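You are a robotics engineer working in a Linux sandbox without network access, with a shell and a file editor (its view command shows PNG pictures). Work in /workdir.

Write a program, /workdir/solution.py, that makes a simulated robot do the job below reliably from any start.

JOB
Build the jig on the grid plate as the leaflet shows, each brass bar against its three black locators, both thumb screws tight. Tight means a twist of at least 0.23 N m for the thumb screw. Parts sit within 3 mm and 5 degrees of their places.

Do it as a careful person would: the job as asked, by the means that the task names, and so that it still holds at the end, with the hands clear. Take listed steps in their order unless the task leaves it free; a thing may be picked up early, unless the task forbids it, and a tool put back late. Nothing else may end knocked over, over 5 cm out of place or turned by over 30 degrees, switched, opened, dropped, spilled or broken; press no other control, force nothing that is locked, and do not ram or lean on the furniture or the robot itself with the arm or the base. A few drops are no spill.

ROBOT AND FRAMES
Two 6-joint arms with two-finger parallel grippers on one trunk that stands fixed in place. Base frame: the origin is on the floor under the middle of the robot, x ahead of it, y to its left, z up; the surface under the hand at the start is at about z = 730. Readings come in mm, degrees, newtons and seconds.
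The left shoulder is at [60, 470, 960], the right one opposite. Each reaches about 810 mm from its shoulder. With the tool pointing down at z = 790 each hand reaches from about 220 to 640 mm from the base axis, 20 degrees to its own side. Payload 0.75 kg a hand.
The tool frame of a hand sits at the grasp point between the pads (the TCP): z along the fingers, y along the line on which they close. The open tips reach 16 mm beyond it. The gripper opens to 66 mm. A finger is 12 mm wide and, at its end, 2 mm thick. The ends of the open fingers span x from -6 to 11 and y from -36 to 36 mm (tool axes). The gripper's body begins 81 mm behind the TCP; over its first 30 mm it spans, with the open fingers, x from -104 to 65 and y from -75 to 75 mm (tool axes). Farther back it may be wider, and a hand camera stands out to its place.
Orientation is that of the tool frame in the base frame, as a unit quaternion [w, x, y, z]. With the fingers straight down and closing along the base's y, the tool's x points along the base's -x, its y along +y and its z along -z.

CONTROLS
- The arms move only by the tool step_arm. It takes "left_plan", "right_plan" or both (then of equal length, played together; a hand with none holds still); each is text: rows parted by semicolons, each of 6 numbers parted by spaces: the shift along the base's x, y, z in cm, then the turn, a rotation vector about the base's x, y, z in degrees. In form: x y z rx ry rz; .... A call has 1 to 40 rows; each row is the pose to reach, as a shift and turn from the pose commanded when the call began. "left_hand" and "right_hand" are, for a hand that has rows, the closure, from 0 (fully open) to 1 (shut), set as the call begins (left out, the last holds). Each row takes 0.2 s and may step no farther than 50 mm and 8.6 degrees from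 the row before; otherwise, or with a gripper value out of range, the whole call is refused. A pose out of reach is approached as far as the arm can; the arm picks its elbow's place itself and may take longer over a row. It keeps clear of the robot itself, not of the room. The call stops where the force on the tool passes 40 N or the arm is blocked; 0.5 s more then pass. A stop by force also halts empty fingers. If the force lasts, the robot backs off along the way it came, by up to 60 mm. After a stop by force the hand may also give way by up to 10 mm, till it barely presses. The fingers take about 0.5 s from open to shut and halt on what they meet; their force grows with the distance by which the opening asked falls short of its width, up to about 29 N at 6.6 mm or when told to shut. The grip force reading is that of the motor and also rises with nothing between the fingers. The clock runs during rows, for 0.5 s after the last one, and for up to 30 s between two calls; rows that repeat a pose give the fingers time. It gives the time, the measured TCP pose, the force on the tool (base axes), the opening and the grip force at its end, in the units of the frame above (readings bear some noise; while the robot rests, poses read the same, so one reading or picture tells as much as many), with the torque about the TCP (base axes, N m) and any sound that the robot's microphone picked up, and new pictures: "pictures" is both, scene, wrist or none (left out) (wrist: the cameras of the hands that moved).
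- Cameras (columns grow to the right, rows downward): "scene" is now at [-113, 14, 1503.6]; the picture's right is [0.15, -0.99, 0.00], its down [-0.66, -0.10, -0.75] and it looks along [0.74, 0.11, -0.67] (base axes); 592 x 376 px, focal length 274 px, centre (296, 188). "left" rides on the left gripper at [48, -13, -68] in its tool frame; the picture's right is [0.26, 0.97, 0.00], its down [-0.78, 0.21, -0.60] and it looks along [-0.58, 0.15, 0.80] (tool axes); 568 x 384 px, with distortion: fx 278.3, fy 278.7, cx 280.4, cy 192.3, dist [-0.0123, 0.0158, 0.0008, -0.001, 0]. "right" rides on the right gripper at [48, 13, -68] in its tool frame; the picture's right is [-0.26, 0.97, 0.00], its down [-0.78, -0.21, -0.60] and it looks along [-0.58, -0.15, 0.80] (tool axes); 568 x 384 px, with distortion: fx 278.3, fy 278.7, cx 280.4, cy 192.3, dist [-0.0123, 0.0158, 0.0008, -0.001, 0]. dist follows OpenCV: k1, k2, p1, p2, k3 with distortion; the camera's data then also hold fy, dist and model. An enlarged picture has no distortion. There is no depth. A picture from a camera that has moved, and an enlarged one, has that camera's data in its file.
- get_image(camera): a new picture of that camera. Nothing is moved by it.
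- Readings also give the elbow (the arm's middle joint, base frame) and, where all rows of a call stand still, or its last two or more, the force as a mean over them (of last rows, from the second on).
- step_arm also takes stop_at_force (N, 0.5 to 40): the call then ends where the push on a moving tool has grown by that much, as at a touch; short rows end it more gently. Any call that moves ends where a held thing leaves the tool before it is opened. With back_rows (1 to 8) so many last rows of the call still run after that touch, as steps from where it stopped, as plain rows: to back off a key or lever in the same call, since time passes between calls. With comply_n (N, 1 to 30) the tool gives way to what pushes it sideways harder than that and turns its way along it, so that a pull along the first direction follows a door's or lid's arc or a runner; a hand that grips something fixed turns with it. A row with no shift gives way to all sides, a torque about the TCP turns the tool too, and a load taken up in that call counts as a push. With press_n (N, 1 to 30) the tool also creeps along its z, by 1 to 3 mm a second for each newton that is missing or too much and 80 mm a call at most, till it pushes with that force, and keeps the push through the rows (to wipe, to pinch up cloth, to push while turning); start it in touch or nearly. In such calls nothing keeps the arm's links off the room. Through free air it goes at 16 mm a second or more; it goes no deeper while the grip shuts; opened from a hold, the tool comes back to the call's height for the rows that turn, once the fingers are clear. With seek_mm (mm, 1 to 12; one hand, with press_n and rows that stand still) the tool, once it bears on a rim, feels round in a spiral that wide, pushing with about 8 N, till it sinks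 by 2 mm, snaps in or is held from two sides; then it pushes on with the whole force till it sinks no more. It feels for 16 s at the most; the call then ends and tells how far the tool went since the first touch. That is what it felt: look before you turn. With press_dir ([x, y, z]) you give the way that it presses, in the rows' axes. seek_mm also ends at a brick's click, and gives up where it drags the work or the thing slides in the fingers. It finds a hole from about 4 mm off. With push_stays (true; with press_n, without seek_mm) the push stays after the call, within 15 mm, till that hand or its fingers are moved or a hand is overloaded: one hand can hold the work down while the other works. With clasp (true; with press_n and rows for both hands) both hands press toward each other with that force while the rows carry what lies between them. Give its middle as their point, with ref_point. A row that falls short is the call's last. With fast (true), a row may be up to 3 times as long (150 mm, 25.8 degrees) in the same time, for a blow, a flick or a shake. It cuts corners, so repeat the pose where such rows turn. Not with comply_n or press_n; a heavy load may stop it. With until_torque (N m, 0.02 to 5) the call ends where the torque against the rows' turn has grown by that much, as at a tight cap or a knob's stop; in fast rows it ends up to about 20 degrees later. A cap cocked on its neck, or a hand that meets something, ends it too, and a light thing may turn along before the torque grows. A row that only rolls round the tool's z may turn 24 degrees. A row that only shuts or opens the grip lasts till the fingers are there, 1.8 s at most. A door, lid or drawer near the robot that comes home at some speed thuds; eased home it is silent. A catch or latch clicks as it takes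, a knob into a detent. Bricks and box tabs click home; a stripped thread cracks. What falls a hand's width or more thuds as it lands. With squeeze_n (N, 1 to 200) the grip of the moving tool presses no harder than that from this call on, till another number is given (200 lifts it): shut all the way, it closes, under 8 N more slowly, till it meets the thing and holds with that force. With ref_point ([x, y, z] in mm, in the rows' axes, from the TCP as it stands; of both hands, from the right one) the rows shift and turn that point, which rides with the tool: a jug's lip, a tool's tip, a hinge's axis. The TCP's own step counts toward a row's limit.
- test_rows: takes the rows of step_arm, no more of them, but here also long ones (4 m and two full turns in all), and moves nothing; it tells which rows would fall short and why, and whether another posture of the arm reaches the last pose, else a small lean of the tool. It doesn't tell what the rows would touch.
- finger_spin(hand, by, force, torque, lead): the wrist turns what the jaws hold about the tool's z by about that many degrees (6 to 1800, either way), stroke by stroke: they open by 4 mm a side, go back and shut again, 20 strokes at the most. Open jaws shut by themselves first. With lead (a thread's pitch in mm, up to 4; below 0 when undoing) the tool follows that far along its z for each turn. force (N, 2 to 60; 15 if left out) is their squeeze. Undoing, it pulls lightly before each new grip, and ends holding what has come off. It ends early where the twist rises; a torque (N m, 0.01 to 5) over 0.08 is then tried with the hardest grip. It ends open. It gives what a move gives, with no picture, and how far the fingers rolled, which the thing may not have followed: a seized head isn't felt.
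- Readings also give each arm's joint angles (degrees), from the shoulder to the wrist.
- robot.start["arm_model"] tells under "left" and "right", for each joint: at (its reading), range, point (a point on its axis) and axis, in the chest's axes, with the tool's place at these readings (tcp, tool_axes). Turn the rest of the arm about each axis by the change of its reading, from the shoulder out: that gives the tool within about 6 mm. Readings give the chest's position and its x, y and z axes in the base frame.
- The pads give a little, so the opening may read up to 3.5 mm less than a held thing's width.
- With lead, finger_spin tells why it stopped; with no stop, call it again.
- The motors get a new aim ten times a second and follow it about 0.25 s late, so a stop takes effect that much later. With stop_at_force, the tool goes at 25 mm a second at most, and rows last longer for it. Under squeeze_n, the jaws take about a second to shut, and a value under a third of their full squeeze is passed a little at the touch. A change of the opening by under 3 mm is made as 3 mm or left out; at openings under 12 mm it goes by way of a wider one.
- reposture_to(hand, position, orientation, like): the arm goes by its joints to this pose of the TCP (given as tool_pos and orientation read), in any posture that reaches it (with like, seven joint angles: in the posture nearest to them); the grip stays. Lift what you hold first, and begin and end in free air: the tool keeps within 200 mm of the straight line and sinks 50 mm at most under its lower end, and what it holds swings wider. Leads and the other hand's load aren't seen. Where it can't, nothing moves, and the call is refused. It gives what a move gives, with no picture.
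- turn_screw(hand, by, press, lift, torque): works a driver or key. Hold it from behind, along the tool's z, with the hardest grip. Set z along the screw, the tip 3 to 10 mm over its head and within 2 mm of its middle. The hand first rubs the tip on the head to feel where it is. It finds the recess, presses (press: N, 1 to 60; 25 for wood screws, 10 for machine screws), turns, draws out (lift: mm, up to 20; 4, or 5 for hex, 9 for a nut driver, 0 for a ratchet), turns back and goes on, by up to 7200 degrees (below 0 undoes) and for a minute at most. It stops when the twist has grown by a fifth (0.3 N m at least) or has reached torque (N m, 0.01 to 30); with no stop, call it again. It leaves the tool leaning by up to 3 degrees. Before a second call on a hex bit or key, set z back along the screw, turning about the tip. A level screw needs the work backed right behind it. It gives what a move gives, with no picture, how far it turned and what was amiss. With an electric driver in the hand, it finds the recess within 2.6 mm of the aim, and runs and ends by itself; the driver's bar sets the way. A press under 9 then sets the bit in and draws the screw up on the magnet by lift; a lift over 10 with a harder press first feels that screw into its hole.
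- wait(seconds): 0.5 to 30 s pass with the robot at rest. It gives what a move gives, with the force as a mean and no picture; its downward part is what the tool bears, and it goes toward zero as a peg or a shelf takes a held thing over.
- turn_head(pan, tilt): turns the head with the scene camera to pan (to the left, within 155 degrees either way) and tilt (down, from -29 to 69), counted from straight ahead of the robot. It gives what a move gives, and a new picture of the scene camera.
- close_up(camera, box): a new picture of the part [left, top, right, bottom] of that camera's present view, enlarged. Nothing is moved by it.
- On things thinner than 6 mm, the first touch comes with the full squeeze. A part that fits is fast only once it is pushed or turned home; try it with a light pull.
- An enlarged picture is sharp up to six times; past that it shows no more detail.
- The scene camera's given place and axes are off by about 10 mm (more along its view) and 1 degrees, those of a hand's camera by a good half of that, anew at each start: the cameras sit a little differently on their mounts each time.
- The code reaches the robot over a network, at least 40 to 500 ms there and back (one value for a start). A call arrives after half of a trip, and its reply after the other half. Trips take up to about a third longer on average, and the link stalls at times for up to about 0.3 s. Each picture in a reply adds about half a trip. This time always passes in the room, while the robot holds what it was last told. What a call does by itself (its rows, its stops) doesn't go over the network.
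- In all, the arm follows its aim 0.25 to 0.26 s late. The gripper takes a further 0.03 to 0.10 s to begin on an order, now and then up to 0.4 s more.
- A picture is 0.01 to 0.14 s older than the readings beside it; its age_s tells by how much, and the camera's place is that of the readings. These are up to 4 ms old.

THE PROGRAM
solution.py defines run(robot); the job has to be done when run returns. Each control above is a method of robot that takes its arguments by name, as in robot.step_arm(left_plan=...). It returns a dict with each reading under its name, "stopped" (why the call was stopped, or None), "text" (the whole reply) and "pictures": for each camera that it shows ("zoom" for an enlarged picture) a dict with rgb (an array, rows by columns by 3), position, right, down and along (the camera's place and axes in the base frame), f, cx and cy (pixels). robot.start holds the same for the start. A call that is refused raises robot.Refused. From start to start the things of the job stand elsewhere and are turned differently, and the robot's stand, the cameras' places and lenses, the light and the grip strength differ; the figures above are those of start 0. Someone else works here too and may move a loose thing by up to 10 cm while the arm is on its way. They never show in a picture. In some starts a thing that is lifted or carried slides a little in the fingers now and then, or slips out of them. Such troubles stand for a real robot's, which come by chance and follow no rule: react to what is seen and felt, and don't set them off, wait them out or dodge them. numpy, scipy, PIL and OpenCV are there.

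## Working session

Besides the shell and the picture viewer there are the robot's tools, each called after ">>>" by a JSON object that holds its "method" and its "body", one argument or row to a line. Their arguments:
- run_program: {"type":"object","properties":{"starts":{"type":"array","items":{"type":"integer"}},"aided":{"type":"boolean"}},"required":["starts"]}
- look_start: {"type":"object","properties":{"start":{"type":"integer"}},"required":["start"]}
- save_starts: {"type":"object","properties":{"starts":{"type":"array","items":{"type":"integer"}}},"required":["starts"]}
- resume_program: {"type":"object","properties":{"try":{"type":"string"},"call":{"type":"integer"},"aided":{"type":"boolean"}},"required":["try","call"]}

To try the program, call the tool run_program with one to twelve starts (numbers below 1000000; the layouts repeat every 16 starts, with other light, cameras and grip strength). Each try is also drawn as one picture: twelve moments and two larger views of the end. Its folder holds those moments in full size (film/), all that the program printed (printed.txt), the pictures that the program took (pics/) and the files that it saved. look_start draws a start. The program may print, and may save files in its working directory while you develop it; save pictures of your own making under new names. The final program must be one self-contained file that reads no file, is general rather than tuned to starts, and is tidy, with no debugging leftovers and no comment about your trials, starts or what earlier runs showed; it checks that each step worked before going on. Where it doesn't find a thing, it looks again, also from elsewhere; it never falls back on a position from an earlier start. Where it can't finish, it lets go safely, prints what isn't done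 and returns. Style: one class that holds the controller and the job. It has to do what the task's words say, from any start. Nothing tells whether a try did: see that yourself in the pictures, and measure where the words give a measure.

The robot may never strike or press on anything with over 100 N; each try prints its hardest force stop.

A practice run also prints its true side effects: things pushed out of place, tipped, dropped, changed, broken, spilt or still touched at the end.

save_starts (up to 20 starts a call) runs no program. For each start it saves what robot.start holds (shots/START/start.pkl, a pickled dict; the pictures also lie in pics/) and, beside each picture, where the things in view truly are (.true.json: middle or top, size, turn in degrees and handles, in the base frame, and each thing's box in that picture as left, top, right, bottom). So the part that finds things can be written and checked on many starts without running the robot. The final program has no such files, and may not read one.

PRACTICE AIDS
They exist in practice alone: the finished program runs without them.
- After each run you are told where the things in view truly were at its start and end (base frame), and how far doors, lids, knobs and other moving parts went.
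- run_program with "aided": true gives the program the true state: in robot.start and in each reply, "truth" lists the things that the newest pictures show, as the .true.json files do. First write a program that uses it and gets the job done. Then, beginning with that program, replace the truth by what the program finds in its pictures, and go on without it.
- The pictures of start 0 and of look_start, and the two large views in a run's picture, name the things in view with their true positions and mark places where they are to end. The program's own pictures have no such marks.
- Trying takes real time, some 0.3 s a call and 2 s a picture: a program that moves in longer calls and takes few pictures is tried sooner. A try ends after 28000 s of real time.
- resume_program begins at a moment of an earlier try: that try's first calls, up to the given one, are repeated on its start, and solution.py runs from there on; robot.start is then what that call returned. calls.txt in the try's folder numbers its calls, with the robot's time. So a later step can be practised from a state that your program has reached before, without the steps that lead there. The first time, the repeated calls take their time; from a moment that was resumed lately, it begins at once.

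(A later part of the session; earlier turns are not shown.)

```bash
cd /workdir && cat src/q_main.py src/o_actions.py
```

```text
    # ------------------------------------------------------------ the job

    def slots(self):
        return [slot for step in self.steps for slot in step]

    def is_booked(self, part):
        return any(slot.part is part for slot in self.slots())

    def loose_parts(self, kind):
        return [part for part in self.parts if part.kind is kind and not self.is_booked(part)]

    def park(self):
        for arm in self.arms:
            if abs(arm.q - self.PARK).max() > 8 * DEG:
                self.travel(arm, self.PARK)

    def covered(self, slot):
        """Whether a part of a later step rests on this slot's."""
        above = [(other.kind.pieces, other.pose) for other in self.slots()
                 if other.part and other.pose[2, 3] > slot.pose[2, 3]]
        return distance(carry(slot.pose, slot.kind.skin) + 3 * Z, above).min() < -1.5

    def in_place(self, slot, view):
        """Fits the slot's part to the view; says whether it is seen there, and None if too little of it shows."""
        part, view = slot.part, Record(**{**vars(view), "blockers": self.obstacles(slot.part)})
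        if len(outline(view, part.kind.pieces, part.pose)[0]) < 15:
            return None
        start, spread = (part.pose, [1, 1, 1, 0.01, 0.01, 1]) if part.kind.is_round else (
            slot.pose, [9, 9, 0.3, 0.01, 0.01, 1])
        pose, support = fit_shape(part.kind.drawn, start, view, lambda pose: twist_to(pose, start) / spread)
        if support > 0.4 and not part.kind.is_round:
            part.pose = pose
        return bool(support > 0.4 and (part.kind.is_round or lies_at(part, slot.pose, *leeway(slot))))

    def survey(self):
        """With the scene camera, checks the parts that are in their slots and finds the others anew."""
        self.park()
        view = self.scene_view(np.transpose(mesh([-260, 230], [-560, 560], [TABLE_TOP, 20])))
        centre_on_plate(view)
        earlier, self.parts = self.parts, [slot.part for slot in self.slots() if slot.part]
        doubted = [slot for slot in self.slots()
                   if slot.part and not self.covered(slot) and self.in_place(slot, view) is False]
        self.parts = [slot.part for slot in self.slots() if slot.part and all(slot is not other for other in doubted)]
        view.blockers = [body for body in self.obstacles() if body is not self.deck]
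        wanted = [(kind, kind.count - sum(part.kind is kind for part in self.parts)) for kind in KINDS]
        self.parts += find_parts(view, [entry for entry in wanted if entry[1]], self.parts, view.blockers, earlier)
        for slot in doubted:
            empty = sum(other.kind is slot.kind and not other.part for other in self.slots())
            if len(self.loose_parts(slot.kind)) > empty:
                slot.part, slot.done, slot.failures = None, False, slot.failures + 1
            else:
                self.parts.append(slot.part)
        for part in self.parts:
            self.book(part)

    def book(self, part):
        """Books the part into a slot if it sits there; a screw may still stand high."""
        for slot in self.slots():
            seat = shifted(slot.pose, np.clip(part.pose[2, 3] - slot.pose[2, 3], 0, 7 * (part.kind is SCREW)) * Z)
            if slot.kind is part.kind and not slot.part and lies_at(part, seat, *leeway(slot)):
                slot.part, slot.done = part, part.kind is not SCREW
                if part.kind.is_round:
                    part.pose = seat
        return self.is_booked(part)

    def choose_part(self, slot):
        """A loose part for the slot, first of all one that lies on the plate; a doubtful one gets a closer look."""
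        parts, side, bearing = self.loose_parts(slot.kind), np.sign(slot.pose[1, 3]), 2.4 * slot.failures
        if not parts:
            return self.seek(slot.kind, np.array([0, 350 * side, BOARD_TOP]), bearing)
        parts.sort(key=lambda part: np.inf if (abs(part.pose[:2, 3]) < [90, 150]).all() else part.pose[1, 3] * side)
        part = parts[-1 - slot.failures // 3 % len(parts)]
        if part.fill > 0.4 and part.support > 0.52 and not slot.failures:
            return part
        self.parts = [other for other in self.parts if other is not part]
        return self.seek(slot.kind, carry(part.pose, [part.kind.middle])[0], bearing)

    def fill(self, slot):
        """Brings a part into the slot, and tightens it if it is a screw."""
        self.strictness = 1.0 if slot.failures < 3 else 0.6
        if not slot.part:
            part = self.choose_part(slot)
            if not (part.kind.is_round and self.book(part)):
                self.bring(part, slot)
                self.book(part)
            if not slot.part:
                raise Failed("the %s does not sit in its place" % part.kind.name)
        if slot.kind is SCREW:
            if not self.tighten(slot):
                self.restart_screw(slot)
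                raise Failed("the thumb screw did not draw in")
            slot.done = True

    def bring(self, part, slot):
        """Takes the part to the slot, turning it or handing it over by way of the table where need be."""
        finish = {BAR.name: self.lay_bar, STRAP.name: self.put_down, SCREW.name: self.start_screw}
        rests = {}
        for _ in range(6):
            plan = self.approach(part, slot, rests)
            if part.kind.is_round and self.book(part):
                return
            self.grip(plan, part)
            if plan.goal is None:
                part.pose = plan.turned
                self.draw_nearer(plan.arm, part)
                self.withdraw(plan.arm, part, 66)
            else:
                self.lift(plan.arm, part)
                leave = finish.get(part.kind.name, self.seat_peg) if plan.goal is slot else self.put_down
                leave(plan.arm, plan.goal)
                part.stance, part.support = plan.goal.stance, 1.0
            if plan.goal is slot and part.kind is SCREW:
                return
            self.inspect(plan.arm, part)
            if plan.goal is slot:
                return
        raise Failed("the %s can't be turned the right way" % part.kind.name)

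    def recover(self):
        """Empties both hands and takes them out of the way."""
        for arm in self.arms:
            for attempt in range(4):
                try:
                    if arm.held or abs(arm.q - self.PARK).max() > 8 * DEG:
                        self.clear(arm)
                        self.travel(arm, self.PARK)
                    break
                except MISHAPS as trouble:
                    print("while clearing the hand:", trouble)

    def next_slot(self):
        """The leaflet's first step that is not done, and the slot in it to work on; None when all are done."""
        return next(((number, min((slot for slot in step if not slot.done), key=lambda slot: slot.failures // 2))
                     for number, step in enumerate(self.steps) if not all(slot.done for slot in step)), (None, None))

    def build(self):
        """Fills the slots in the leaflet's order, and looks at everything anew after each step and each mishap."""
        while True:
            self.survey()
            step, slot = self.next_slot()
            if slot is None:
                return
            if slot.failures >= 12:
                raise Failed("gave up on a %s" % slot.kind.name)
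            try:
                while self.next_slot()[0] == step:
                    slot = self.next_slot()[1]
                    self.fill(slot)
            except MISHAPS as trouble:
                print(trouble)
                slot.failures += 1
                self.recover()

    def get_ready(self):
        """Clears the view, finds the plate and calibrates both arms on it."""
        for arm in self.arms:
            self.swing(arm, [self.PARK])
        self.find_plate()
        for arm in self.arms:
            self.calibrate(arm)

    def do_job(self):
        """Builds the jig; where that can't be finished, lets go and prints what is left."""
        try:
            self.get_ready()
            self.build()
        except MISHAPS as trouble:
            print("stopped:", trouble)
            self.recover()
        for slot in self.slots():
            if not slot.done:
                print("not done: %s at (%.0f, %.0f) on the plate" % (slot.kind.name, *slot.pose[:2, 3]))


def run(robot):
    JigBuilder(robot).do_job()

    # ------------------------------------------------------------ handling

    def settle(self, arm, goal, within, point=PINCH, tries=4):
        """Corrects till a point that rides with the tool is over its place; says whether it got there."""
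        for left in range(tries, -1, -1):
            miss = carry(self.tool(arm), [point])[0] - carry(goal, [point])[0]
            if length(miss * [1, 1, 0.5]) < within:
                return True
            if left:
                self.follow(arm, [self.joints_for(arm, goal)], hold=2)
        return False

    def set_jaws(self, arm, opening, rows=5, **options):
        return self.send(arm, [arm.aim] * rows, opening, **options)

    def look_at(self, arm, part, view):
        """Finds the part anew in a hand camera's view."""
        supports = self.obstacles(part)
        view.blockers = view.blockers + supports
        middle = carry(part.pose, [part.kind.middle])[0]
        coarse = weigh_colours(crop(view, middle, part.kind.radius + 45), {piece.colour for piece in part.kind.pieces})
        for slot in self.slots():
            if slot.kind is part.kind and slot.part and slot.part is not part:
                take_out(slot.part, coarse)
        return locate(part.kind, view, coarse, project(coarse, middle).round(), supports, 20, [part])[0]

    def look_in_hand(self, arm, view):
        """Fits the held part to the view; returns how well it is borne out."""
        part, tool = arm.held, self.tool(arm)
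        along = 2 if part.kind.is_round else 0
        expected = part.in_hand
        ray = unit(carry(tool @ expected, [part.kind.middle])[0] - view.pose[:3, 3])
        view.blockers = view.blockers + self.obstacles(part)

        def prior(pose):
            local = inverse(tool) @ pose
            middle = carry(local, [part.kind.middle])[0]
            drift = twist_to(pose, start) / ([5] * 3 + [10 * DEG] * 3)
            deeper = carry(pose - start, [part.kind.middle])[0] @ ray
            return np.r_[middle[1] / 0.7, local[1, along] / (2 * DEG), drift, deeper / 2]

        best, usual = (0.0, tool @ expected), len(outline(view, part.kind.drawn, tool @ expected)[0])
        for drop, pivot in [(0, 0), (2, 0), (6, 0), (0, 15), (0, -15), (12, 0), (-6, 0), (6, 20), (6, -20),
                            (0, 35), (0, -35), (0, 60), (0, -60), (0, 85), (0, -85)]:
            start = shifted(tool @ frame(spin(1, pivot * DEG), PINCH) @ frame(origin=-PINCH) @ expected, -drop * Z)
            for reaches in ((14, 9, 6, 4, 3, 2), (5, 4, 3, 2)):
                pose, support = fit_shape(part.kind.drawn, start, view, prior, reaches)
                support *= min(len(outline(view, part.kind.drawn, pose)[0]) / (usual + 1), 1) ** 0.5
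                best = max(best, (support - 0.01 * min(abs(drop) + abs(pivot), 10), pose), key=itemgetter(0))
            if best[0] > 0.5:
                break
        part.in_hand = inverse(tool) @ best[1]
        return best[0]

    def inspect(self, arm, part):
        """Corrects the part's pose by the newest picture of the hand's camera."""
        seen = self.look_at(arm, part, self.hand_view(arm))
        if seen.support < (0.35 * self.strictness if seen.fill > 0.15 else 0.6):
            raise Failed("the %s is not where it was" % part.kind.name)
        vars(part).update(vars(seen))

    def seek(self, kind, near, bearing):
        """Searches the work area with the hands' cameras for one more part of this kind, starting near a point."""
        spots = np.transpose(mesh([-190, -30, 120], np.arange(-480, 481, 160), [BOARD_TOP]))
        spots, hunches = [near, *spots[np.argsort(length(spots - near))]], 4
        while spots:
            spot = spots.pop(0)
            arm, posture = self.vantage(spot, bearing)
            if arm:
                self.travel(arm, posture, hold=2, opening=66, pictures="wrist")
                view = self.hand_view(arm)
                view.blockers += self.obstacles()
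                for part in find_parts(view, [(kind, 1)], self.parts, self.obstacles()):
                    part = self.look_at(arm, part, self.hand_view(arm))
                    middle = carry(part.pose, [kind.middle])[0]
                    if length(middle - spot) > 55 and hunches:
                        spots, hunches = [middle, *spots], hunches - 1
                    elif part.fill > 0.25 and part.support > 0.42 * self.strictness:
                        self.parts.append(part)
                        return part
        raise Failed("no loose %s is seen" % kind.name)

    def grips_as(self, arm, part):
        hold = inverse(part.in_hand) if part is arm.held else inverse(part.pose) @ self.tool(arm)
        return -4.5 < arm.opening - span(part.kind, hold) < 1.5

    def check_held(self, arm):
        """Makes sure, by the newest reading and picture, that the part is in the hand, and how it sits."""
        if not self.grips_as(arm, arm.held) or self.look_in_hand(arm, self.hand_view(arm)) < 0.3 * self.strictness:
            raise Failed("the %s is not held well" % arm.held.kind.name)

    def stand_off(self, arm, tool, part):
        """A clear pose over the tool's from which the hand's camera has the whole part in view."""
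        backs, rises = mesh(np.array([1, 0.5, 0]) * part.kind.radius, [30, 45, 65])
        poses = shifted(tool, np.outer(rises, Z) - np.outer(backs, (tool @ arm.lens)[:3, 2]))
        gaps = distance(carry(poses, np.vstack([HAND_BODY, finger_points(66)])), self.obstacles()).min(1)
        room = self.joint_room(arm, self.joints_for(arm, poses)) / DEG
        return poses[np.argmax(np.minimum(gaps, 12) + 3 * np.minimum(room, 4) + backs / 25 - rises / 20)]

    def approach(self, part, slot, rests):
        """Brings a hand to where it sees the part, and plans its hold from there."""
        last = None
        for _ in range(5):
            stay = 4 * (last is not None)
            for slack in (0, 1.5, 3.5):
                plan = self.plan_move(part, slot, rests, stay, slack) or self.plan_turn(part, stay, slack)
                if plan:
                    break
            else:
                raise Failed("no hand can take the %s" % part.kind.name)
            arm = plan.arm
            posture = self.joints_for(arm, self.stand_off(arm, plan.tool, part))
            if arm is last and abs(posture - arm.q).max() < 20 * DEG:
                return plan
            self.travel(arm, posture, hold=2, opening=min(plan.opening + 14, 66), pictures="wrist")
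            self.inspect(arm, part)
            last = arm
        raise Failed("the %s is not seen clearly" % part.kind.name)

    def grip(self, plan, part):
        """Lowers the open fingers round the part and shuts them."""
        arm, above = plan.arm, shifted(plan.tool, 22 * Z)
        level = shifted(plan.tool, max(self.tool(arm)[2, 3] - plan.tool[2, 3] - 10, 23) * Z)
        self.glide(arm, level, above, hold=2, opening=plan.opening)
        self.settle(arm, above, 1.5)
        self.glide(arm, plan.tool, pace=0.25, hold=2)
        if not self.settle(arm, plan.tool, 1.3, tries=2) and length(twist_to(plan.tool, self.tool(arm))[:3]) > 4:
            raise Failed("the fingers did not get round the %s" % part.kind.name)
        self.set_jaws(arm, 0)

    def draw_nearer(self, arm, part):
        """If the jaws have the part, slides it toward the arm's shoulder as far as there is room."""
        tool, moves = self.tool(arm), np.outer(np.arange(0, 41, 5), unit((arm.mount - part.pose)[:3, 3] * [1, 1, 0]))
        points = np.vstack([carry(part.pose, part.kind.skin), carry(tool, np.vstack([HAND_BODY, finger_points(66)]))])
        gaps = distance(points + 7 * Z + moves[:, None], self.obstacles(part)).min(1)
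        move = moves[np.cumprod(gaps > min(gaps[0], 7) - 1).sum() - 1]
        if self.grips_as(arm, part):
            self.glide(arm, shifted(tool, move + Z), pace=0.25, hold=1)
            part.pose = shifted(part.pose, move)

    def lift(self, arm, part):
        """Takes up the gripped part and makes sure that it came along."""
        if not self.grips_as(arm, part):
            raise Failed("the fingers missed the %s" % part.kind.name)
        arm.held, part.in_hand = part, inverse(self.tool(arm)) @ part.pose
        self.glide(arm, shifted(self.tool(arm), part.kind.hover * Z), hold=2, pictures="wrist")
        self.check_held(arm)

    def hold_for(self, arm, goal, stay=0.0):
        """The tool pose and the opening with which to leave the held part at the goal."""
        part = arm.held
        holds, obstacles = inverse(part.in_hand)[None], self.obstacles(part)
        for slack in (2.5, 4.5):
            rate = self.rate_holds(arm, part.kind, goal.pose, holds, obstacles, stay, slack)
            if np.isfinite(rate.cost[0]):
                return rate.tool[0], rate.opening[0]
        raise Failed("the %s can't be put down as it is held" % part.kind.name)

    def hover_over(self, arm, goal, look=True):
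        """Brings the held part over the goal and looks at both; returns what hold_for gives then."""
        above = shifted(self.hold_for(arm, goal)[0], arm.held.kind.hover * Z)
        self.travel(arm, self.joints_for(arm, above), hold=2, pictures="wrist")
        if look:
            self.add_sighting(arm, self.hand_view(arm))
            self.check_held(arm)
        return self.hold_for(arm, goal, stay=4)

    def held_pose(self, arm):
        return self.tool(arm) @ arm.held.in_hand

    def release(self, arm, opening, back=0):
        arm.held.pose, part, arm.held = self.held_pose(arm), arm.held, None
        self.withdraw(arm, part, opening, back)

    def withdraw(self, arm, part, opening, back=0):
        """Opens the jaws, draws the hand back by so much, lifts it off the part and takes a picture of that."""
        self.set_jaws(arm, opening, rows=3)
        if back:
            self.glide(arm, self.tool(arm) @ frame(origin=-back * Z))
        tool = self.tool(arm)
        away = self.stand_off(arm, tool, part)
        self.glide(arm, shifted(tool, max(away[2, 3] - tool[2, 3] - 10, 23) * Z), away, hold=2, pictures="wrist")

    def enter(self, arm, pose, mouth):
        """Lowers the held part, turned as in that pose, till its tip is in the hole with that mouth.

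        It feels for the hole mostly along the camera's ray, which is the way in which the picture tells least.
        """
        part = arm.held
        inward = unit((arm.mount[:3, 3] - mouth) * [1, 1, 0])
        ray = unit((mouth - (self.tool(arm) @ arm.lens)[:3, 3]) * [1, 1, 0])
        tip = part.kind.foot * Z
        for attempt, (along, across) in enumerate(self.PROBES):
            offset = 0.7 * inward + along * ray + across * np.cross(Z, ray)
            tool = frame(pose[:3, :3], mouth + offset - pose[:3, :3] @ tip) @ inverse(part.in_hand)
            self.glide(arm, shifted(tool, 3 * Z), hold=2, **({"pictures": "wrist"} if attempt % 2 else {}))
            if attempt % 2:
                self.add_sighting(arm, self.hand_view(arm))
                self.check_held(arm)
            self.settle(arm, shifted(tool, 3 * Z), 0.7, carry(part.in_hand, [tip])[0])
            self.glide(arm, shifted(tool, -7 * Z), pace=0.2, hold=2, learn=False)
            if carry(self.held_pose(arm), [tip])[0, 2] < mouth[2] - 2:
                return
        raise Failed("the %s did not find its hole" % part.kind.name)

    def seat_peg(self, arm, slot):
        """Puts the pin of the held part into the slot's hole and pushes it home."""
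        tool, opening = self.hover_over(arm, slot)
        self.enter(arm, tool @ arm.held.in_hand, slot.pose[:3, 3])
        for push in (3, 8, 14):
            self.glide(arm, shifted(tool, -push * Z), pace=0.2, hold=2, learn=False)
            if self.held_pose(arm)[2, 3] < 1.0:
                break
        self.glide(arm, tool, hold=1, learn=False)
        part = arm.held
        self.release(arm, opening)
        part.pose = slot.pose

    def lay_bar(self, arm, slot):
        """Sets the bar on its pads a little clear of the locators and slides it against them."""
        tool, opening = self.hover_over(arm, slot)
        toward = np.array([1, -np.sign(slot.pose[1, 3]), 0])
        self.glide(arm, shifted(tool, 20 * Z - 3 * toward), hold=2)
        self.settle(arm, shifted(tool, 20 * Z - 3 * toward), 1.2)
        self.glide(arm, shifted(tool, Z - 3 * toward), pace=0.2, hold=2)
        self.glide(arm, shifted(tool, 5 * toward - Z), pace=0.1, hold=2, learn=False)
        self.release(arm, opening)

    def put_down(self, arm, goal, look=True):
        """Lowers the held part onto the goal and lets go."""
        tool, opening = self.hover_over(arm, goal, look)
        self.glide(arm, shifted(tool, 3 * Z), hold=2)
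        self.settle(arm, shifted(tool, 3 * Z), 0.7)
        self.glide(arm, shifted(tool, -1.5 * Z), pace=0.1, hold=2, learn=False)
        self.release(arm, opening, back=30 * (goal.stance == "falling"))

    def start_screw(self, arm, slot):
        """Puts the screw through the strap's hole and stands it in the mouth of the thread."""
        strap = min((part for part in self.parts if part.kind is STRAP),
                    key=lambda part: length(part.pose[:3, 3] - slot.pose[:3, 3]))
        tool, opening = self.hover_over(arm, slot)
        view = self.hand_view(arm)
        if in_picture(view, project(view, strap.pose[:3, 3]), 25):
            self.inspect(arm, strap)
        self.enter(arm, tool @ arm.held.in_hand, carry(strap.pose, [STRAP.high * Z])[0])
        tool = self.hold_for(arm, slot, stay=4)[0]
        self.glide(arm, shifted(tool, 10 * Z), pace=0.25, hold=2)
        self.settle(arm, shifted(tool, 10 * Z), 0.7)
        self.glide(arm, shifted(tool, Z), pace=0.2, hold=2, learn=False)
        if self.held_pose(arm)[2, 3] > slot.pose[2, 3] + 9:
            raise Failed("the thumb screw does not go through the strap")
        self.release(arm, opening)

    def stroke_arc(self, arm, slot):
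        """Tool poses round the screw's head when it is down, clockwise, as far as the arm can turn it."""
        head, arcs = carry(slot.pose, [SCREW.middle])[0], []
        azimuths = heading(head - arm.mount[:3, 3]) + np.arange(90, -91, -5) * DEG
        for tilt in np.arange(12, 55, 4) * DEG:
            tools = pointing(head, azimuths, tilt) @ frame(origin=-PINCH)
            free = self.joint_room(arm, self.joints_for(arm, shifted(tools, 5 * Z))) > 6 * DEG
            free &= distance(carry(tools, HAND_BODY), self.obstacles()).min(1) > 8
            arcs += [tools[run][free[run]] for run in np.split(np.arange(len(free)), np.flatnonzero(~free))]
        return max(arcs, key=len)

    def head_offset(self, arm, slot):
        """By the newest picture, how far the head of the screw in this slot is from its final place."""
        start = frame(origin=(*slot.pose[:2, 3], slot.part.pose[2, 3]))
        pose, support = fit_shape([SCREW.drawn[0], *SCREW.drawn[-2:]], start, self.hand_view(arm),
                                  lambda pose: twist_to(pose, start) / [0.5, 0.5, 3, 0.01, 0.01, 0.01])
        if support < 0.3 * self.strictness:
            slot.part = None
            raise Failed("the thumb screw is not seen in its place")
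        slot.part.pose = pose
        return pose[:3, 3] - slot.pose[:3, 3]

    def stroke(self, arm, tools, opening, **options):
        """Sets the jaws and swings the hand through the poses; returns the clockwise twist that it then feels."""
        self.swing(arm, self.joints_for(arm, tools), wait=3, opening=opening, **options)
        return self.reply[arm.name + "_ft_torque"][2]

    def tighten(self, slot):
        """Turns the screw in, stroke by stroke, till two strokes have felt it tight; says whether it drew in."""
        arm, arc = max(((arm, self.stroke_arc(arm, slot)) for arm in self.arms), key=lambda pair: len(pair[1]))
        if len(arc) < 8:
            raise Failed("no hand can turn the thumb screw")
        half, two_turns = len(arc) // 2, 144 // len(arc) + 1
        offset = (slot.part.pose[2, 3] - slot.pose[2, 3]) * Z
        self.travel(arm, self.joints_for(arm, shifted(arc[half], 35 * Z)), opening=46)
        self.glide(arm, shifted(arc[half], offset))
        idle, twists, heights = [self.stroke(arm, shifted(arc[half:], offset), 46)], [], []
        while np.sum(twists - np.median(idle) >= 1.2 * TIGHT) < 2:
            self.stroke(arm, shifted(arc[::-1], offset), 46, hold=2, pictures="wrist")
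            offset = self.head_offset(arm, slot)
            heights.append(offset[2])
            if len(heights) > two_turns and heights[-1 - two_turns] - heights[-1] < 0.6:
                break
            offset[:2] *= offset[2] < 3
            self.settle(arm, shifted(arc[0], offset), 1.5, tries=2)
            twist = self.stroke(arm, shifted(arc, offset - (3 if offset[2] > 3 else 1) * Z), 0, learn=False)
            if not self.grips_as(arm, slot.part):
                raise Failed("the fingers missed the thumb screw")
            (idle if offset[2] > 2.5 else twists).append(twist)
        self.withdraw(arm, slot.part, 46)
        if heights[-1] < 2 and max(twists, default=0) - np.median(idle) < TIGHT:
            raise Failed("the thumb screw is not tight")
        return heights[-1] < 2

    def restart_screw(self, slot):
        """Lifts a screw that has not caught its thread and stands it in the hole anew."""
        part = slot.part
        if part.pose[2, 3] > slot.pose[2, 3] + 3.3:
            plan = self.approach(part, slot, {})
            slot.part = None
            self.grip(plan, part)
            self.lift(plan.arm, part)
            self.start_screw(plan.arm, slot)

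    def set_aside(self, arm):
        """Puts the held part down on the table, as steadily as the hold allows."""
        part, places = arm.held, []
        for spot in self.free_spots(part):
            places += resting_poses(part.kind, spot, int(span(part.kind, inverse(part.in_hand)) < part.kind.width))
            for tilt in (0, 25):
                turn = (pointing(spot, heading(spot - arm.mount[:3, 3]), tilt * DEG) @ part.in_hand)[:3, :3]
                places.append(Record(pose=touching(part.kind, turn, spot + 4 * Z), stance="askew", risk=12))
        holds, obstacles = inverse(part.in_hand)[None], self.obstacles(part)
        self.put_down(arm, min(places, key=lambda place: place.risk + self.rate_holds(
            arm, part.kind, place.pose, holds, obstacles, 1, 2.5).cost[0]), look=False)

    def clear(self, arm):
        """Gets the hand away from the work and empty, whatever it was doing."""
        if arm.held and arm.opening < 4:
            arm.held = None
        if not arm.held and arm.opening > 4:
            self.set_jaws(arm, min(arm.opening + 8, 66), rows=3)
        rise = (arm.held.kind.hover if arm.held else 45) * (self.tool(arm)[2, 3] < 90)
        if rise:
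            self.glide(arm, shifted(self.tool(arm), rise * Z), hold=1)
        if arm.held:
            self.set_aside(arm)
```

```bash
cd /workdir && cat src/c_vision.py src/d_finder.py
```

```text
# ---------------------------------------------------------------- pictures

def camera_pose(picture):
    left, _, right = np.linalg.svd(np.transpose([picture[axis] for axis in ("right", "down", "along")]))
    return frame(left @ right, picture["position"])


def make_view(picture, pose, white=np.ones(3)):
    """A picture without lens distortion, scaled so that the plate's grey is 1, and its camera."""
    rgb, f, centre = picture["rgb"], picture["f"], np.array([picture["cx"], picture["cy"]])
    if picture.get("dist") is not None and np.any(picture["dist"]):
        ideal, real = (np.array([[f, 0, centre[0]], [0, fy, centre[1]], [0, 0, 1]]) for fy in (f, picture["fy"]))
        rgb = cv2.undistort(rgb, real, np.asarray(picture["dist"], float), None, ideal)
    return Record(rgb=(rgb / white).astype(np.float32), f=f, centre=centre, pose=pose, blockers=[])


def seen_from(view, pose):
    return Record(**{**vars(view), "pose": pose})


def project(view, points):
    local = (points - view.pose[:3, 3]) @ view.pose[:3, :3]
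    return local[..., :2] / np.maximum(local[..., 2:], 5) * view.f + view.centre


def rays(view, pixels):
    flat = (np.asarray(pixels) - view.centre) / view.f
    return unit(np.concatenate([flat, np.ones_like(flat[..., :1])], -1)) @ view.pose[:3, :3].T


def on_level(view, pixels, z):
    ray = rays(view, pixels)
    return view.pose[:3, 3] + ray * ((z - view.pose[2, 3]) / ray[..., 2])[..., None]


def in_picture(view, pixels, margin):
    return ((pixels > margin) & (pixels < np.array(view.rgb.shape[1::-1]) - 1 - margin)).all(-1)


def sample(image, pixels):
    grid = pixels.reshape(len(pixels), -1, 2).astype(np.float32)
    values = cv2.remap(image, grid, None, cv2.INTER_LINEAR, borderMode=cv2.BORDER_REPLICATE)
    return values.reshape(pixels.shape[:-1] + image.shape[2:])


def hole_blobs(view):
    """Middles of the dark round spots on a bright ground."""
    grey = cv2.GaussianBlur(view.rgb.mean(2), (0, 0), 0.6)
    ground = cv2.morphologyEx(grey, cv2.MORPH_CLOSE, np.ones((35, 35), np.uint8))
    ratio = grey / (ground + 1e-3)
    _, labels, stats, _ = cv2.connectedComponentsWithStats((ratio < 0.58).astype(np.uint8))
    bright, found = 0.35 * np.percentile(ground, 98), []
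    for label, (x, y, w, h, area) in enumerate(stats):
        if not 6 <= area <= 900 or not in_picture(view, np.array([[x, y], [x + w, y + h]]), 2).all():
            continue
        window = np.s_[y - 2:y + h + 2, x - 2:x + w + 2]
        spot = cv2.dilate((labels[window] == label).astype(np.uint8), np.ones((3, 3)))
        m = cv2.moments((ramp(ratio[window], 0.85, 0.55) * spot).astype(np.float32))
        spread = np.sqrt(max(m["mu20"] * m["mu02"] - m["mu11"] ** 2, 1e-9)) / m["m00"]
        if ground[window].mean() > bright and m["m00"] > 0.85 * 4 * np.pi * spread:
            found.append((x - 2 + m["m10"] / m["m00"], y - 2 + m["m01"] / m["m00"]))
    return np.reshape(found, (-1, 2))


def match_holes(view, blobs, holes, pose, gates):
    """Moves the camera till the holes lie on the blobs: its pose and the pairs of indices."""
    tree, trial = cKDTree(blobs), seen_from(view, pose)
    lens = np.array([[view.f, 0, view.centre[0]], [0, view.f, view.centre[1]], [0, 0, 1]])
    for gate in gates:
        gap, nearest = tree.query(project(trial, holes))
        used = np.flatnonzero(gap < gate)
        if len(used) < 6:
            return pose, used[:0], used[:0]
        back = inverse(trial.pose)
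        turn, shift = cv2.solvePnPRefineLM(holes[used], blobs[nearest[used]], lens, None,
                                           cv2.Rodrigues(back[:3, :3])[0], back[:3, 3:].copy())
        trial.pose = inverse(frame(cv2.Rodrigues(turn)[0], shift.ravel()))
    return trial.pose, used, nearest[used]


def locate_grid(view, height):
    """The camera's pose over the plate, given its rough pose over a level plate at that height."""
    blobs = hole_blobs(view)
    if len(blobs) < 20:
        return None
    spots = on_level(view, blobs, height)
    tree, best = cKDTree(spots), (0, None)
    for middle in spots:
        ways = spots[abs(length(spots - middle) - 60) < 5] - middle
        for way in ways:
            plate = frame(spin(2, heading(way)), middle)
            stripe = sample(view.rgb, project(view, carry(plate, np.transpose(mesh([-78], range(-90, 91, 20), [0])))))
            score = np.sum(tree.query(carry(plate, PLATE_HOLES))[0] < 6) + 5 * likeness(stripe, "red").mean()
            best = max(best, (score, plate), key=itemgetter(0))
    if best[0] < 30:
        return None
    pose = match_holes(view, blobs, PLATE_HOLES, inverse(best[1]) @ view.pose, (8, 5, 3, 2))[0]
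    pose, used, _ = match_holes(view, blobs, BORES, pose, (6, 4, 2, 1.5))
    return pose if len(used) >= 28 else None


def centre_on_plate(view):
    """Moves the view along with the plate, which may slide a little in its brackets."""
    spots = on_level(view, hole_blobs(view), BORES[0, 2])
    gap, nearest = cKDTree(PLATE_HOLES).query(spots)
    if np.sum(gap < 4) >= 8:
        view.pose = shifted(view.pose, np.median((PLATE_HOLES[nearest] - spots)[gap < 4], 0) * [1, 1, 0])


def search_holes(view, blobs):
    """The camera pose, some degrees from the view's, that best explains which holes and rings are seen."""
    eye, tree, trials = view.pose[:3, 3], cKDTree(blobs), []
    bright = 0.4 * np.percentile(view.rgb, 95)
    marks = (np.vstack(list(RINGED_HOLES.values()))[:, None] + rings([(0, 7.5)], 8)).reshape(-1, 3)

    def rated(pose):
        trial = seen_from(view, match_holes(view, blobs, PLATE_HOLES, pose, (7, 5, 4, 3, 2))[0])
        pixels = project(trial, HOLES)
        met = tree.query(pixels)[0] < 2
        blank = in_picture(view, pixels, 6) & (sample(view.rgb, pixels).mean(1) > bright)
        _, saturation, value = hue_saturation_value(sample(view.rgb, project(trial, marks)))
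        ringed = (saturation > 0.3) & (value > bright) & in_picture(view, project(trial, marks), 0)
        return met.sum() - np.sum(blank & ~met) + ringed.sum() / 4 - length(trial.pose[:3, 3] - eye) / 10, trial.pose

    toward, seen = unit(PLATE_HOLES - eye), rays(view, blobs)
    for ray in seen[np.argsort(length(blobs - np.median(blobs, 0)))[:6]]:
        for hole in toward[toward @ ray > np.cos(14 * DEG)]:
            for roll in np.arange(-12, 13, 3) * DEG:
                turn = Rotation.from_rotvec(hole * roll) * Rotation.from_rotvec(np.cross(ray, hole))
                pose = nudged(view.pose, np.r_[0, 0, 0, turn.as_rotvec()])
                gaps = tree.query(project(seen_from(view, pose), PLATE_HOLES))[0]
                trials.append((np.exp(-gaps ** 2 / 30).sum(), pose))
    poses = [pose for _, pose in sorted(trials, key=itemgetter(0))[-50:]] + [view.pose]
    pose = max(map(rated, poses), key=itemgetter(0))[1]
    return max((rated(shifted(pose, step)) for step in PLATE_HOLES[abs(PLATE_HOLES[:, 1]) < 70]), key=itemgetter(0))[1]


def outline(view, pieces, pose):
    """Points on the visible outline of each piece, with their outward normals in the picture."""
    eye, found = view.pose[:3, 3], []
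    for index, piece in enumerate(pieces):
        corners = carry(pose, piece.points)
        pixels = project(view, corners)
        hull = cv2.convexHull(pixels.astype(np.float32), returnPoints=False)[:, 0]
        sides = pixels[np.roll(hull, -1)] - pixels[hull]
        way = np.r_[0, np.cumsum(length(sides))]
        marks = np.arange(0.5, way[-1], max(2.0, way[-1] / 90))
        side = np.searchsorted(way, marks) - 1
        share = ((marks - way[side]) / (way[side + 1] - way[side]))[:, None]
        points = corners[hull[side]] * (1 - share) + corners[np.roll(hull, -1)[side]] * share
        normals = unit(sides[side]) @ [[0, -1], [1, 0]]
        shown = in_picture(view, project(view, points), 5)
        shown &= ~hidden(eye, points, [([other for other in pieces if other is not piece and other.hides], pose)])
        found.append((points[shown], normals[shown], np.full(shown.sum(), index)))
    points, normals, owner = (np.concatenate(column) for column in zip(*found))
    shown = ~hidden(eye, points, view.blockers, 0.4)
    return points[shown], normals[shown], owner[shown]


def find_edges(view, pixels, normals, colours, reach):
    """Along each normal, the offset of the likeliest edge of a thing of that colour, its weight and its clearness."""
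    steps = np.arange(-reach - 4, reach + 4.1, 0.5)
    lines = pixels[:, None] + steps[:, None] * normals[:, None]
    across = normals[:, None] @ [[0, 1], [-1, 0]]
    profile = sum(sample(view.rgb, lines + k * across) for k in (-1, 0, 1)) / 3
    slope = length(gaussian_filter1d(profile, 1.6, axis=1, order=1))
    contrast = slope / np.sqrt(profile.mean(2) + 0.1)
    member = np.zeros_like(slope)
    for colour in set(colours):
        member[colours == colour] = likeness(profile[colours == colour], colour)
    inside, outside = np.roll(member, 4, 1), np.roll(member, -4, 1)
    before, after = np.roll(slope, 1, 1), np.roll(slope, -1, 1)
    clearness = ramp(contrast, 0.004, 0.012) * contrast / (contrast + 0.015)
    clearness *= (slope >= before) & (slope > after) & (abs(steps) <= reach)
    weight = clearness * (0.1 + 0.9 * inside) * (1 - 0.5 * outside)
    rows, best = np.arange(len(pixels)), np.argmax(weight / (1 + (2 * steps / reach) ** 2), 1)
    fine = 0.25 * (after - before)[rows, best] / np.maximum((2 * slope - before - after)[rows, best], 1e-9)
    return steps[best] + np.clip(fine, -0.25, 0.25), weight[rows, best], clearness[rows, best]


EDGE_BIAS = 0.35  # pixels by which blur and glare may move all edges of an outline inward or outward


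def fit_shape(pieces, pose, view, prior, reaches=(8, 5, 3, 2)):
    """Moves the pieces till their outlines lie on the edges in the view.

    The view brings its blockers; prior(pose) gives further residuals in units of their spread.
    Returns the pose and how well its outline is borne out, from 0 to 1.
    """
    colours, support = np.array([piece.colour for piece in pieces]), 0.0
    nudges = np.diag([0.1] * 3 + [0.003] * 3)
    damping = np.diag([1 / 15] * 3 + [1 / 0.3] * 3 + [1 / EDGE_BIAS]) ** 2
    for reach in reaches:
        points, normals, owner = outline(view, pieces, pose)
        if len(points) <= 5:
            return pose, 0.0
        pixels, strain = project(view, points), prior(pose)
        offsets, weights, clearness = find_edges(view, pixels, normals, colours[owner], reach)
        pull = np.transpose([((project(view, points + 0.1 * axis) - pixels) * normals).sum(1) * 10
                             for axis in (X, Y, Z)])
        rows = np.c_[pull, np.cross(points - pose[:3, 3], pull), np.ones(len(pull))]
        bend = np.transpose([(prior(nudged(pose, nudge)) - strain) / nudge.sum() for nudge in nudges] + [0 * strain])
        step = np.zeros(7)
        for spread in np.geomspace(reach, reach / 5, 4):
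            trust = weights / (1 + ((offsets - rows @ step) / spread) ** 2) ** 2 / max(reach / 2, 1) ** 2
            step = np.linalg.solve(rows.T @ (trust[:, None] * rows) + bend.T @ bend + damping,
                                   rows.T @ (trust * offsets) - bend.T @ strain)
        pose = nudged(pose, step[:6])
        met = np.exp(-(offsets - rows @ step) ** 2)
        support = max(np.mean(met * np.minimum(2.5 * weights, 1)), np.mean(met * np.minimum(2.5 * clearness, 1)) - 0.25)
    return pose, support


def hue_saturation_value(rgb):
    red, green, blue = np.moveaxis(rgb, -1, 0)
    value = np.maximum(np.maximum(red, green), blue)
    hue = np.arctan2(np.sqrt(3) * (green - blue), 2 * red - green - blue) / DEG
    return hue, (value - np.minimum(np.minimum(red, green), blue)) / (value + 0.04), value


# Middle and half width of the hue, and the least saturation. Brass also mirrors its surroundings.
PAINTS = {"blue": [(223, 12, 0.45)], "green": [(131, 28, 0.25)], "red": [(0, 9, 0.42)], "orange": [(23, 8, 0.56)],
          "brass": [(44, 9, 0.5), (57, 8, 0.22)]}


def likeness(rgb, colour):
    """From 0 to 1, how far these pixels have that colour."""
    hue, saturation, value = hue_saturation_value(rgb)
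    if colour in ("finger", "hole"):
        return ramp(value, 0.7, 0.5)
    if colour == "black":
        warm_glow = 0.07 * (abs(hue - 25) < 35) * ramp(value, 0.42, 0.3)
        return ramp(value, 0.62, 0.5) * ramp(saturation * (value + 0.04) - warm_glow, 0.1, 0.06)
    if colour == "steel":
        return ramp(saturation, 0.25, 0.16) * ramp(value, 0.25, 0.42)
    return np.max([ramp(abs(wrap(hue - middle, 360)), width + 5, width) * ramp(saturation, least, least + 0.12)
                   for middle, width, least in PAINTS[colour]], 0)


# ---------------------------------------------------------------- finding parts

def crop(view, point, reach):
    """The part of the view within reach of a point, at about a pixel to the millimetre."""
    sharp = view.f / max((point - view.pose[:3, 3]) @ view.pose[:3, 2], 40)
    scale = min(1.0, 1.1 / sharp)
    half = int(reach * sharp * scale)
    centre = (view.centre - np.round(project(view, point))) * scale + half
    rgb = view.rgb if scale > 0.7 else cv2.GaussianBlur(view.rgb, (0, 0), 0.4 / scale)
    rgb = cv2.warpAffine(rgb, np.c_[scale * np.eye(2), centre - scale * view.centre], (2 * half, 2 * half))
    return Record(rgb=rgb, f=view.f * scale, centre=centre, pose=view.pose, blockers=view.blockers)


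def steel_evidence(view, smooth, ground, level):
    """Where bare steel shows, by its knurl or as a grey that its ground has not, and how far other pixels deny it."""
    value, patch = view.rgb.max(2), np.ones((5, 5), np.uint8)
    darkest, brightest = (cv2.morphologyEx(value, way, patch) for way in (cv2.MORPH_OPEN, cv2.MORPH_CLOSE))
    knurled = ramp(cv2.medianBlur((brightest - darkest) / (brightest + 0.2), 5), 0.12, 0.22)
    rack = (ground == "white") & level & (value > 0.1)
    white = np.percentile(value[rack], 60) if rack.any() else np.inf
    alike = cv2.dilate((np.isin(ground, ["grey", "white"]) & ~rack).astype(np.uint8), patch) > 0
    plain = cv2.dilate(rack.astype(np.uint8), patch) * ramp(darkest / white, 0.6, 0.78)
    grey = likeness(smooth, "steel")
    return np.maximum(grey * (1 - plain) * ~alike, knurled), 1 - 0.85 * grey * alike


def weigh_colours(view, colours):
    """Gives the view, for each colour, how far each pixel speaks for (1) or against (-1) a part of it."""
    shape, eye = view.rgb.shape[:2], view.pose[:3, 3]
    view.ways = rays(view, np.dstack(np.meshgrid(range(shape[1]), range(shape[0]))))
    ways = view.ways.reshape(-1, 3)
    depth, which, normals = cast(eye, ways, FIXTURES, ORIGIN)
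    spots = eye + view.ways * np.minimum(depth, 3000).reshape(*shape, 1)
    ground = np.array([piece.colour for piece in FIXTURES] + ["none"])[which].reshape(shape)
    dark = (ground == "black") | (cKDTree(np.vstack([HOLES, BLOCK_HOLES])).query(spots, distance_upper_bound=12)[0] < 6)
    marks = {"black": dark, "steel": dark, "red": distance(spots, [([STRIPE], ORIGIN)], 1.0) < 0,
             **{colour: length(abs(spots) - holes[-1]) < 9.5 for colour, holes in RINGED_HOLES.items()}}
    blind = (view.rgb.max(2) == 0) | np.isin(ground, ["leaflet", "none"]) | (abs(spots[..., :2]) > [240, 560]).any(2)
    for pieces, pose in view.blockers:
        if pieces is not FIXTURES:
            reach = cast(eye, ways, pieces, pose, 1.0)[0]
            blind |= (reach < depth).reshape(shape) & (pieces[0].colour == "finger")
            depth = np.minimum(depth, reach)
    view.depth, view.evidence = depth.reshape(shape), {}
    smooth = cv2.GaussianBlur(view.rgb, (0, 0), 0.6)
    painted = np.max([likeness(smooth, colour) for colour in PAINTS], 0)
    for colour in colours:
        evidence, against = (steel_evidence(view, smooth, ground, normals[:, 2].reshape(shape) > 0.5)
                             if colour == "steel" else (likeness(smooth, colour), 1))
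        evidence = evidence - (1 - evidence) * against * (1 - 0.6 * painted) * np.where(ground == "white", 0.6, 1)
        marked = cv2.dilate(marks.get(colour, blind).astype(np.uint8), np.ones((3, 3))) > 0
        view.evidence[colour] = np.where(blind | marked & (evidence > -0.5), 0, evidence).astype(np.float32)
    return view


def attitudes(kind):
    """Turns in which a part may rest, each with a name and how unlikely it is."""
    if not kind.is_round:
        level = [(spin(2, yaw), "level", 0.0) for yaw in np.arange(0, 180, 7.5) * DEG]
        leans = [(1, 10, 0.08), (1, 26, 0.1), (0, 30, 0.13), (0, 60, 0.13), (0, 90, 0.1)]
        if kind is STRAP:
            level += [(turn @ spin(0, np.pi), "inverted", 0.0) for turn, _, _ in level]
        return level + [(spin(2, yaw) @ spin(axis, lean * DEG), "askew", cost) for axis, lean, cost in leans
                        for yaw in np.arange(0, 360, 15) * DEG]
    slopes = [(77, 0.0), (90, 0.0), (104, 0.04), (62, 0.04), (40, 0.08)] if kind is SCREW else [
        (90, 0.02), (112, 0.03), (70, 0.05), (16, 0.05), (42, 0.1)]
    askew = [(spin(2, yaw) @ spin(1, slope * DEG), "askew", cost) for slope, cost in slopes
             for yaw in np.arange(0, 360, 12 if kind is SCREW else 20 if slope > 20 else 45) * DEG]
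    return [(np.eye(3), "level", 0.0)] * (kind is not SCREW) + [(spin(0, np.pi), "inverted", 0.02)] + askew


def stamp_search(kind, turns, view, pixel, depth, slack):
    """Lays the part's outline in each of these attitudes over the evidence near a pixel; best fits first."""
    eye, found = view.pose[:3, 3], []
    middle = eye + rays(view, pixel) * depth
    half = int(kind.radius * view.f / ((middle - eye) @ view.pose[:3, 2]) * 1.15) + 4
    size = (2 * (half + slack) + 1,) * 2
    move = np.c_[np.eye(2), half + slack - np.asarray(pixel, float)]
    colours = {piece.colour for piece in kind.pieces}
    patches = {colour: cv2.warpAffine(view.evidence[colour], move, size) for colour in colours}
    for turn, stance, cost in turns:
        pose = frame(turn, middle - turn @ kind.middle)
        stamps = {colour: np.zeros((2 * half + 1,) * 2, np.float32) for colour in colours}
        for piece in sorted(kind.pieces, key=lambda piece: -length(carry(pose, [piece.middle])[0] - eye)):
            hull = cv2.convexHull(((project(view, carry(pose, piece.points)) - pixel + half) * 16).astype(np.int32))
            for colour in colours:
                cv2.fillConvexPoly(stamps[colour], hull, float(colour == piece.colour), shift=4)
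        stamps[kind.colour] -= 0.25 * (cv2.dilate(stamps[kind.colour], np.ones((7, 7))) - stamps[kind.colour])
        score = sum(cv2.matchTemplate(patches[colour] + (colour != kind.colour) * np.float32(0.4),
                                      stamps[colour], cv2.TM_CCORR) for colour in colours)
        _, best, _, place = cv2.minMaxLoc(score)
        found.append((best * (1 - cost), turn, stance, cost, pixel + np.array(place) - slack))
    return sorted(found, key=lambda entry: -entry[0])


def lay_down(kind, turn, stance, view, pixel, supports):
    """The pose in which the part, brought down along the pixel's ray, comes to rest on the supports."""
    ray = rays(view, pixel)
    heights = np.arange(75, TABLE_TOP, -1.5)
    middles = view.pose[:3, 3] + ray * ((heights - view.pose[2, 3]) / min(ray[2], -0.1))[:, None]
    poses = frame(turn, middles - turn @ kind.middle)
    gaps = distance(carry(poses, kind.skin[::2]), supports, 2.0).min(1)
    free = np.flatnonzero(gaps > -0.7)
    touches = [index for index, after in zip(free, np.r_[free[1:], len(gaps)])
               if after == len(gaps) or gaps[index:after].min() < -3.5] or [0]
    return poses[min(touches, key=lambda index: rest_gaps(kind, poses[index], stance, supports).max() + 0.3 * index)]


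def rest_gaps(kind, pose, stance, supports):
    """How far the part is from resting: unless it stands on an end, on its body and on both sides of its weight."""
    points = carry(pose, kind.skin)
    gaps = distance(points, supports, 12.0)
    if stance != "askew" and kind.is_round:
        return gaps.min(keepdims=True)
    side = (points - carry(pose, [kind.balance])) @ unit(pose[:3, 2 if stance == "askew" else 0] * [1, 1, 0])
    return np.array([gaps[:len(kind.pieces[0].skin)].min(), (gaps + np.maximum(side, 0)).min(),
                     (gaps + np.maximum(-side, 0)).min()])


def stance_prior(kind, start, stance, supports):
    """What is known of a resting part, as residuals for fit_shape."""
    def prior(pose):
        lean = (pose[:3, 2] - start[:3, 2]) / (25 * DEG if stance == "askew" else 0.5 * DEG)
        if stance == "seated":
            return np.r_[lean, pose[:3, 3] - start[:3, 3]] / ([8, 8, 8, 3, 3, 2] if kind is SCREW else 1)
        return np.r_[lean, rest_gaps(kind, pose, stance, supports) / (1.0 if stance == "askew" else 0.3)]
    return prior


def coverage(kind, pose, view):
    """The evidence under the part and the area that it shows (square mm), how well its shading fits, and where."""
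    pixels = project(view, carry(pose, kind.skin))
    low, high = np.maximum(pixels.min(0) - 4, 0).astype(int), np.maximum(pixels.max(0) + 6, 1).astype(int)
    window = np.s_[low[1]:high[1], low[0]:high[0]]
    shape = view.depth[window].shape
    if min(shape) < 3:
        return Record(total=0.0, area=1.0, shading=0.0, window=window, mask=np.zeros(shape, bool))
    depth, which, normals = cast(view.pose[:3, 3], view.ways[window].reshape(-1, 3), kind.pieces, pose)
    which = np.where(depth.reshape(shape) < view.depth[window] + 1.5, which.reshape(shape), -1)
    total = sum((view.evidence[piece.colour][window][which == index] + 0.3 * (piece.colour != kind.colour)).sum()
                for index, piece in enumerate(kind.pieces))
    rim = (cv2.dilate((which >= 0).astype(np.uint8), np.ones((7, 7))) > 0) & (which < 0)
    total -= 0.5 * np.maximum(view.evidence[kind.colour][window][rim], 0).sum()
    core = cv2.erode((which == 0).astype(np.uint8), np.ones((4, 4))) > 0
    shading = 0.0
    if core.sum() > 20:
        light, upward = np.log(view.rgb[window][core].sum(1) + 0.1), normals[core.ravel(), 2]
        shading = np.cov(light, upward)[0, 1] / np.hypot(light.std(), 0.03) / np.hypot(upward.std(), 0.05)
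    pixel_area = ((pose[:3, 3] - view.pose[:3, 3]) @ view.pose[:3, 2] / view.f) ** 2
    telling = max(np.sum((which >= 0) & (view.evidence[kind.colour][window] != 0)), 0.4 * np.sum(which >= 0), 1)
    return Record(total=total * pixel_area, area=telling * pixel_area, shading=shading, window=window, mask=which >= 0)


def fit_resting(kind, view, coarse, supports, start, stance, cost, reaches=(5, 3, 2)):
    """The part fitted to the view from that start, scored by its outline, colour, shading and rest."""
    scale = max(1.0, 0.6 * view.f / coarse.f)
    pose, support = fit_shape(kind.drawn, start, view, stance_prior(kind, start, stance, supports),
                              (*np.multiply(reaches, scale), 2))
    seen, loose = coverage(kind, pose, coarse), length(rest_gaps(kind, pose, stance, supports)) * (stance != "seated")
    if kind is STRAP and pose[2, 2] < 0:
        cost += 0.05 + 0.2 * ramp(support, 0.65, 0.45)
    score = (max(seen.total, 0) + 80) * (0.25 + support) * (1 + 0.3 * seen.shading)
    score *= (1 - cost) / (1 + (loose / 5) ** 2)
    return Record(kind=kind, pose=pose, stance=stance, support=support, fill=seen.total / seen.area, score=score)


def locate(kind, view, coarse, pixel, supports, slack=14, guesses=()):
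    """The part that best explains the evidence near a pixel of the coarse view, fitted to the sharp one."""
    eye = coarse.pose[:3, 3]
    depth = length((carry(guesses[0].pose, [kind.middle])[0] if guesses else on_level(coarse, pixel, -10)) - eye)
    stamps, starts = stamp_search(kind, attitudes(kind), coarse, pixel, depth, slack), []
    for score, turn, stance, cost, place in stamps:
        fresh = all(turn[:, 2] @ pose[:3, 2] < 0.978 or stance != other for pose, other, _ in starts)
        if fresh and score >= stamps[0][0] - 0.45 * abs(stamps[0][0]) and (len(starts) < 9 or stance != "askew"):
            starts.append((lay_down(kind, turn, stance, coarse, place, supports), stance, cost))
    if kind.is_round:
        holes = SCREW_SEATS if kind is SCREW else HOLES
        misses = length(project(coarse, holes + kind.middle) - stamps[0][4])
        starts += [(frame(origin=hole), "seated", -0.03) for hole in holes[misses < 0.4 * kind.width]]
    for guess in guesses:
        cost = -0.15 * (kind.is_round and guess.support > 0.55)
        starts.append((guess.pose, guess.stance, cost))
        if guess.stance != "seated":
            place = stamp_search(kind, [(guess.pose[:3, :3], guess.stance, cost)], coarse, pixel, depth, slack)[0][4]
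            middle = carry(guess.pose, [kind.middle])[0]
            starts.append((shifted(guess.pose, on_level(coarse, place, middle[2]) - middle), guess.stance, cost))
    found = [fit_resting(kind, view, coarse, supports, *start) for start in starts]
    for angle in np.array([10, 30, 18]) * DEG:
        best = max(found, key=attrgetter("score"))
        if best.support > 0.58 or best.fill < 0.2:
            break
        middle = carry(best.pose, [kind.middle])[0]
        for axis in (X, Y, -X, -Y):
            turn = Rotation.from_rotvec(angle * axis).as_matrix() @ best.pose[:3, :3]
            laid = lay_down(kind, turn, "askew", coarse, project(coarse, middle), supports)
            found += [fit_resting(kind, view, coarse, supports, start, "askew", 0.08, (14, 10, 7, 5, 3, 2))
                      for start in (laid, frame(turn, eye + depth * unit(middle - eye) - turn @ kind.middle))]
    return sorted(found, key=lambda part: -part.score)


def take_out(part, view):
    """Removes a part that has been found from the view's evidence, but not what stands before it."""
    seen = coverage(part.kind, part.pose, view)
    if seen.mask.any():
        mask = cv2.dilate(seen.mask.astype(np.uint8), np.ones((4, 4))) > 0
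        shown = view.evidence[part.kind.colour][seen.window] > -0.3
        for colour, evidence in view.evidence.items():
            own = any(piece.colour == colour for piece in part.kind.pieces)
            evidence[seen.window][mask & (shown | own)] = -0.3 if colour == part.kind.colour else -0.05


def find_parts(view, wanted, known, supports, earlier=()):
    """Looks all over the view for so many parts of each kind, besides the known ones; earlier finds are guesses."""
    weigh_colours(view, {kind.colour for kind in KINDS})
    found = []
    for part in known:
        take_out(part, view)
    for kind, count in wanted:
        size = int(0.8 * kind.width * view.f / min(np.median(view.depth), 1500)) | 1
        tried, hits = np.ones(view.depth.shape, np.float32), []
        for _ in range(count + 4):
            paint = np.maximum(view.evidence[kind.colour], 0)
            strength = (cv2.blur(paint, (size, size)) - 0.7 * cv2.blur(paint, (4 * size + 1,) * 2)) * tried
            _, peak, _, pixel = cv2.minMaxLoc(strength)
            if peak < 0.15 or sum(part.fill > 0.55 for part in hits) >= count:
                break
            guesses = [part for part in earlier
                       if part.kind is kind and length(project(view, part.pose[:3, 3]) - pixel) < kind.radius]
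            part = locate(kind, view, view, np.array(pixel), supports, int(kind.radius * 0.6) + 4, guesses)[0]
            cv2.circle(tried, pixel, size // 2, 0, -1)
            if part.fill > 0.2 and part.support > 0.35:
                hits.append(part)
                take_out(part, view)
        found += sorted(hits, key=lambda part: -part.score)[:count]
    return found
```

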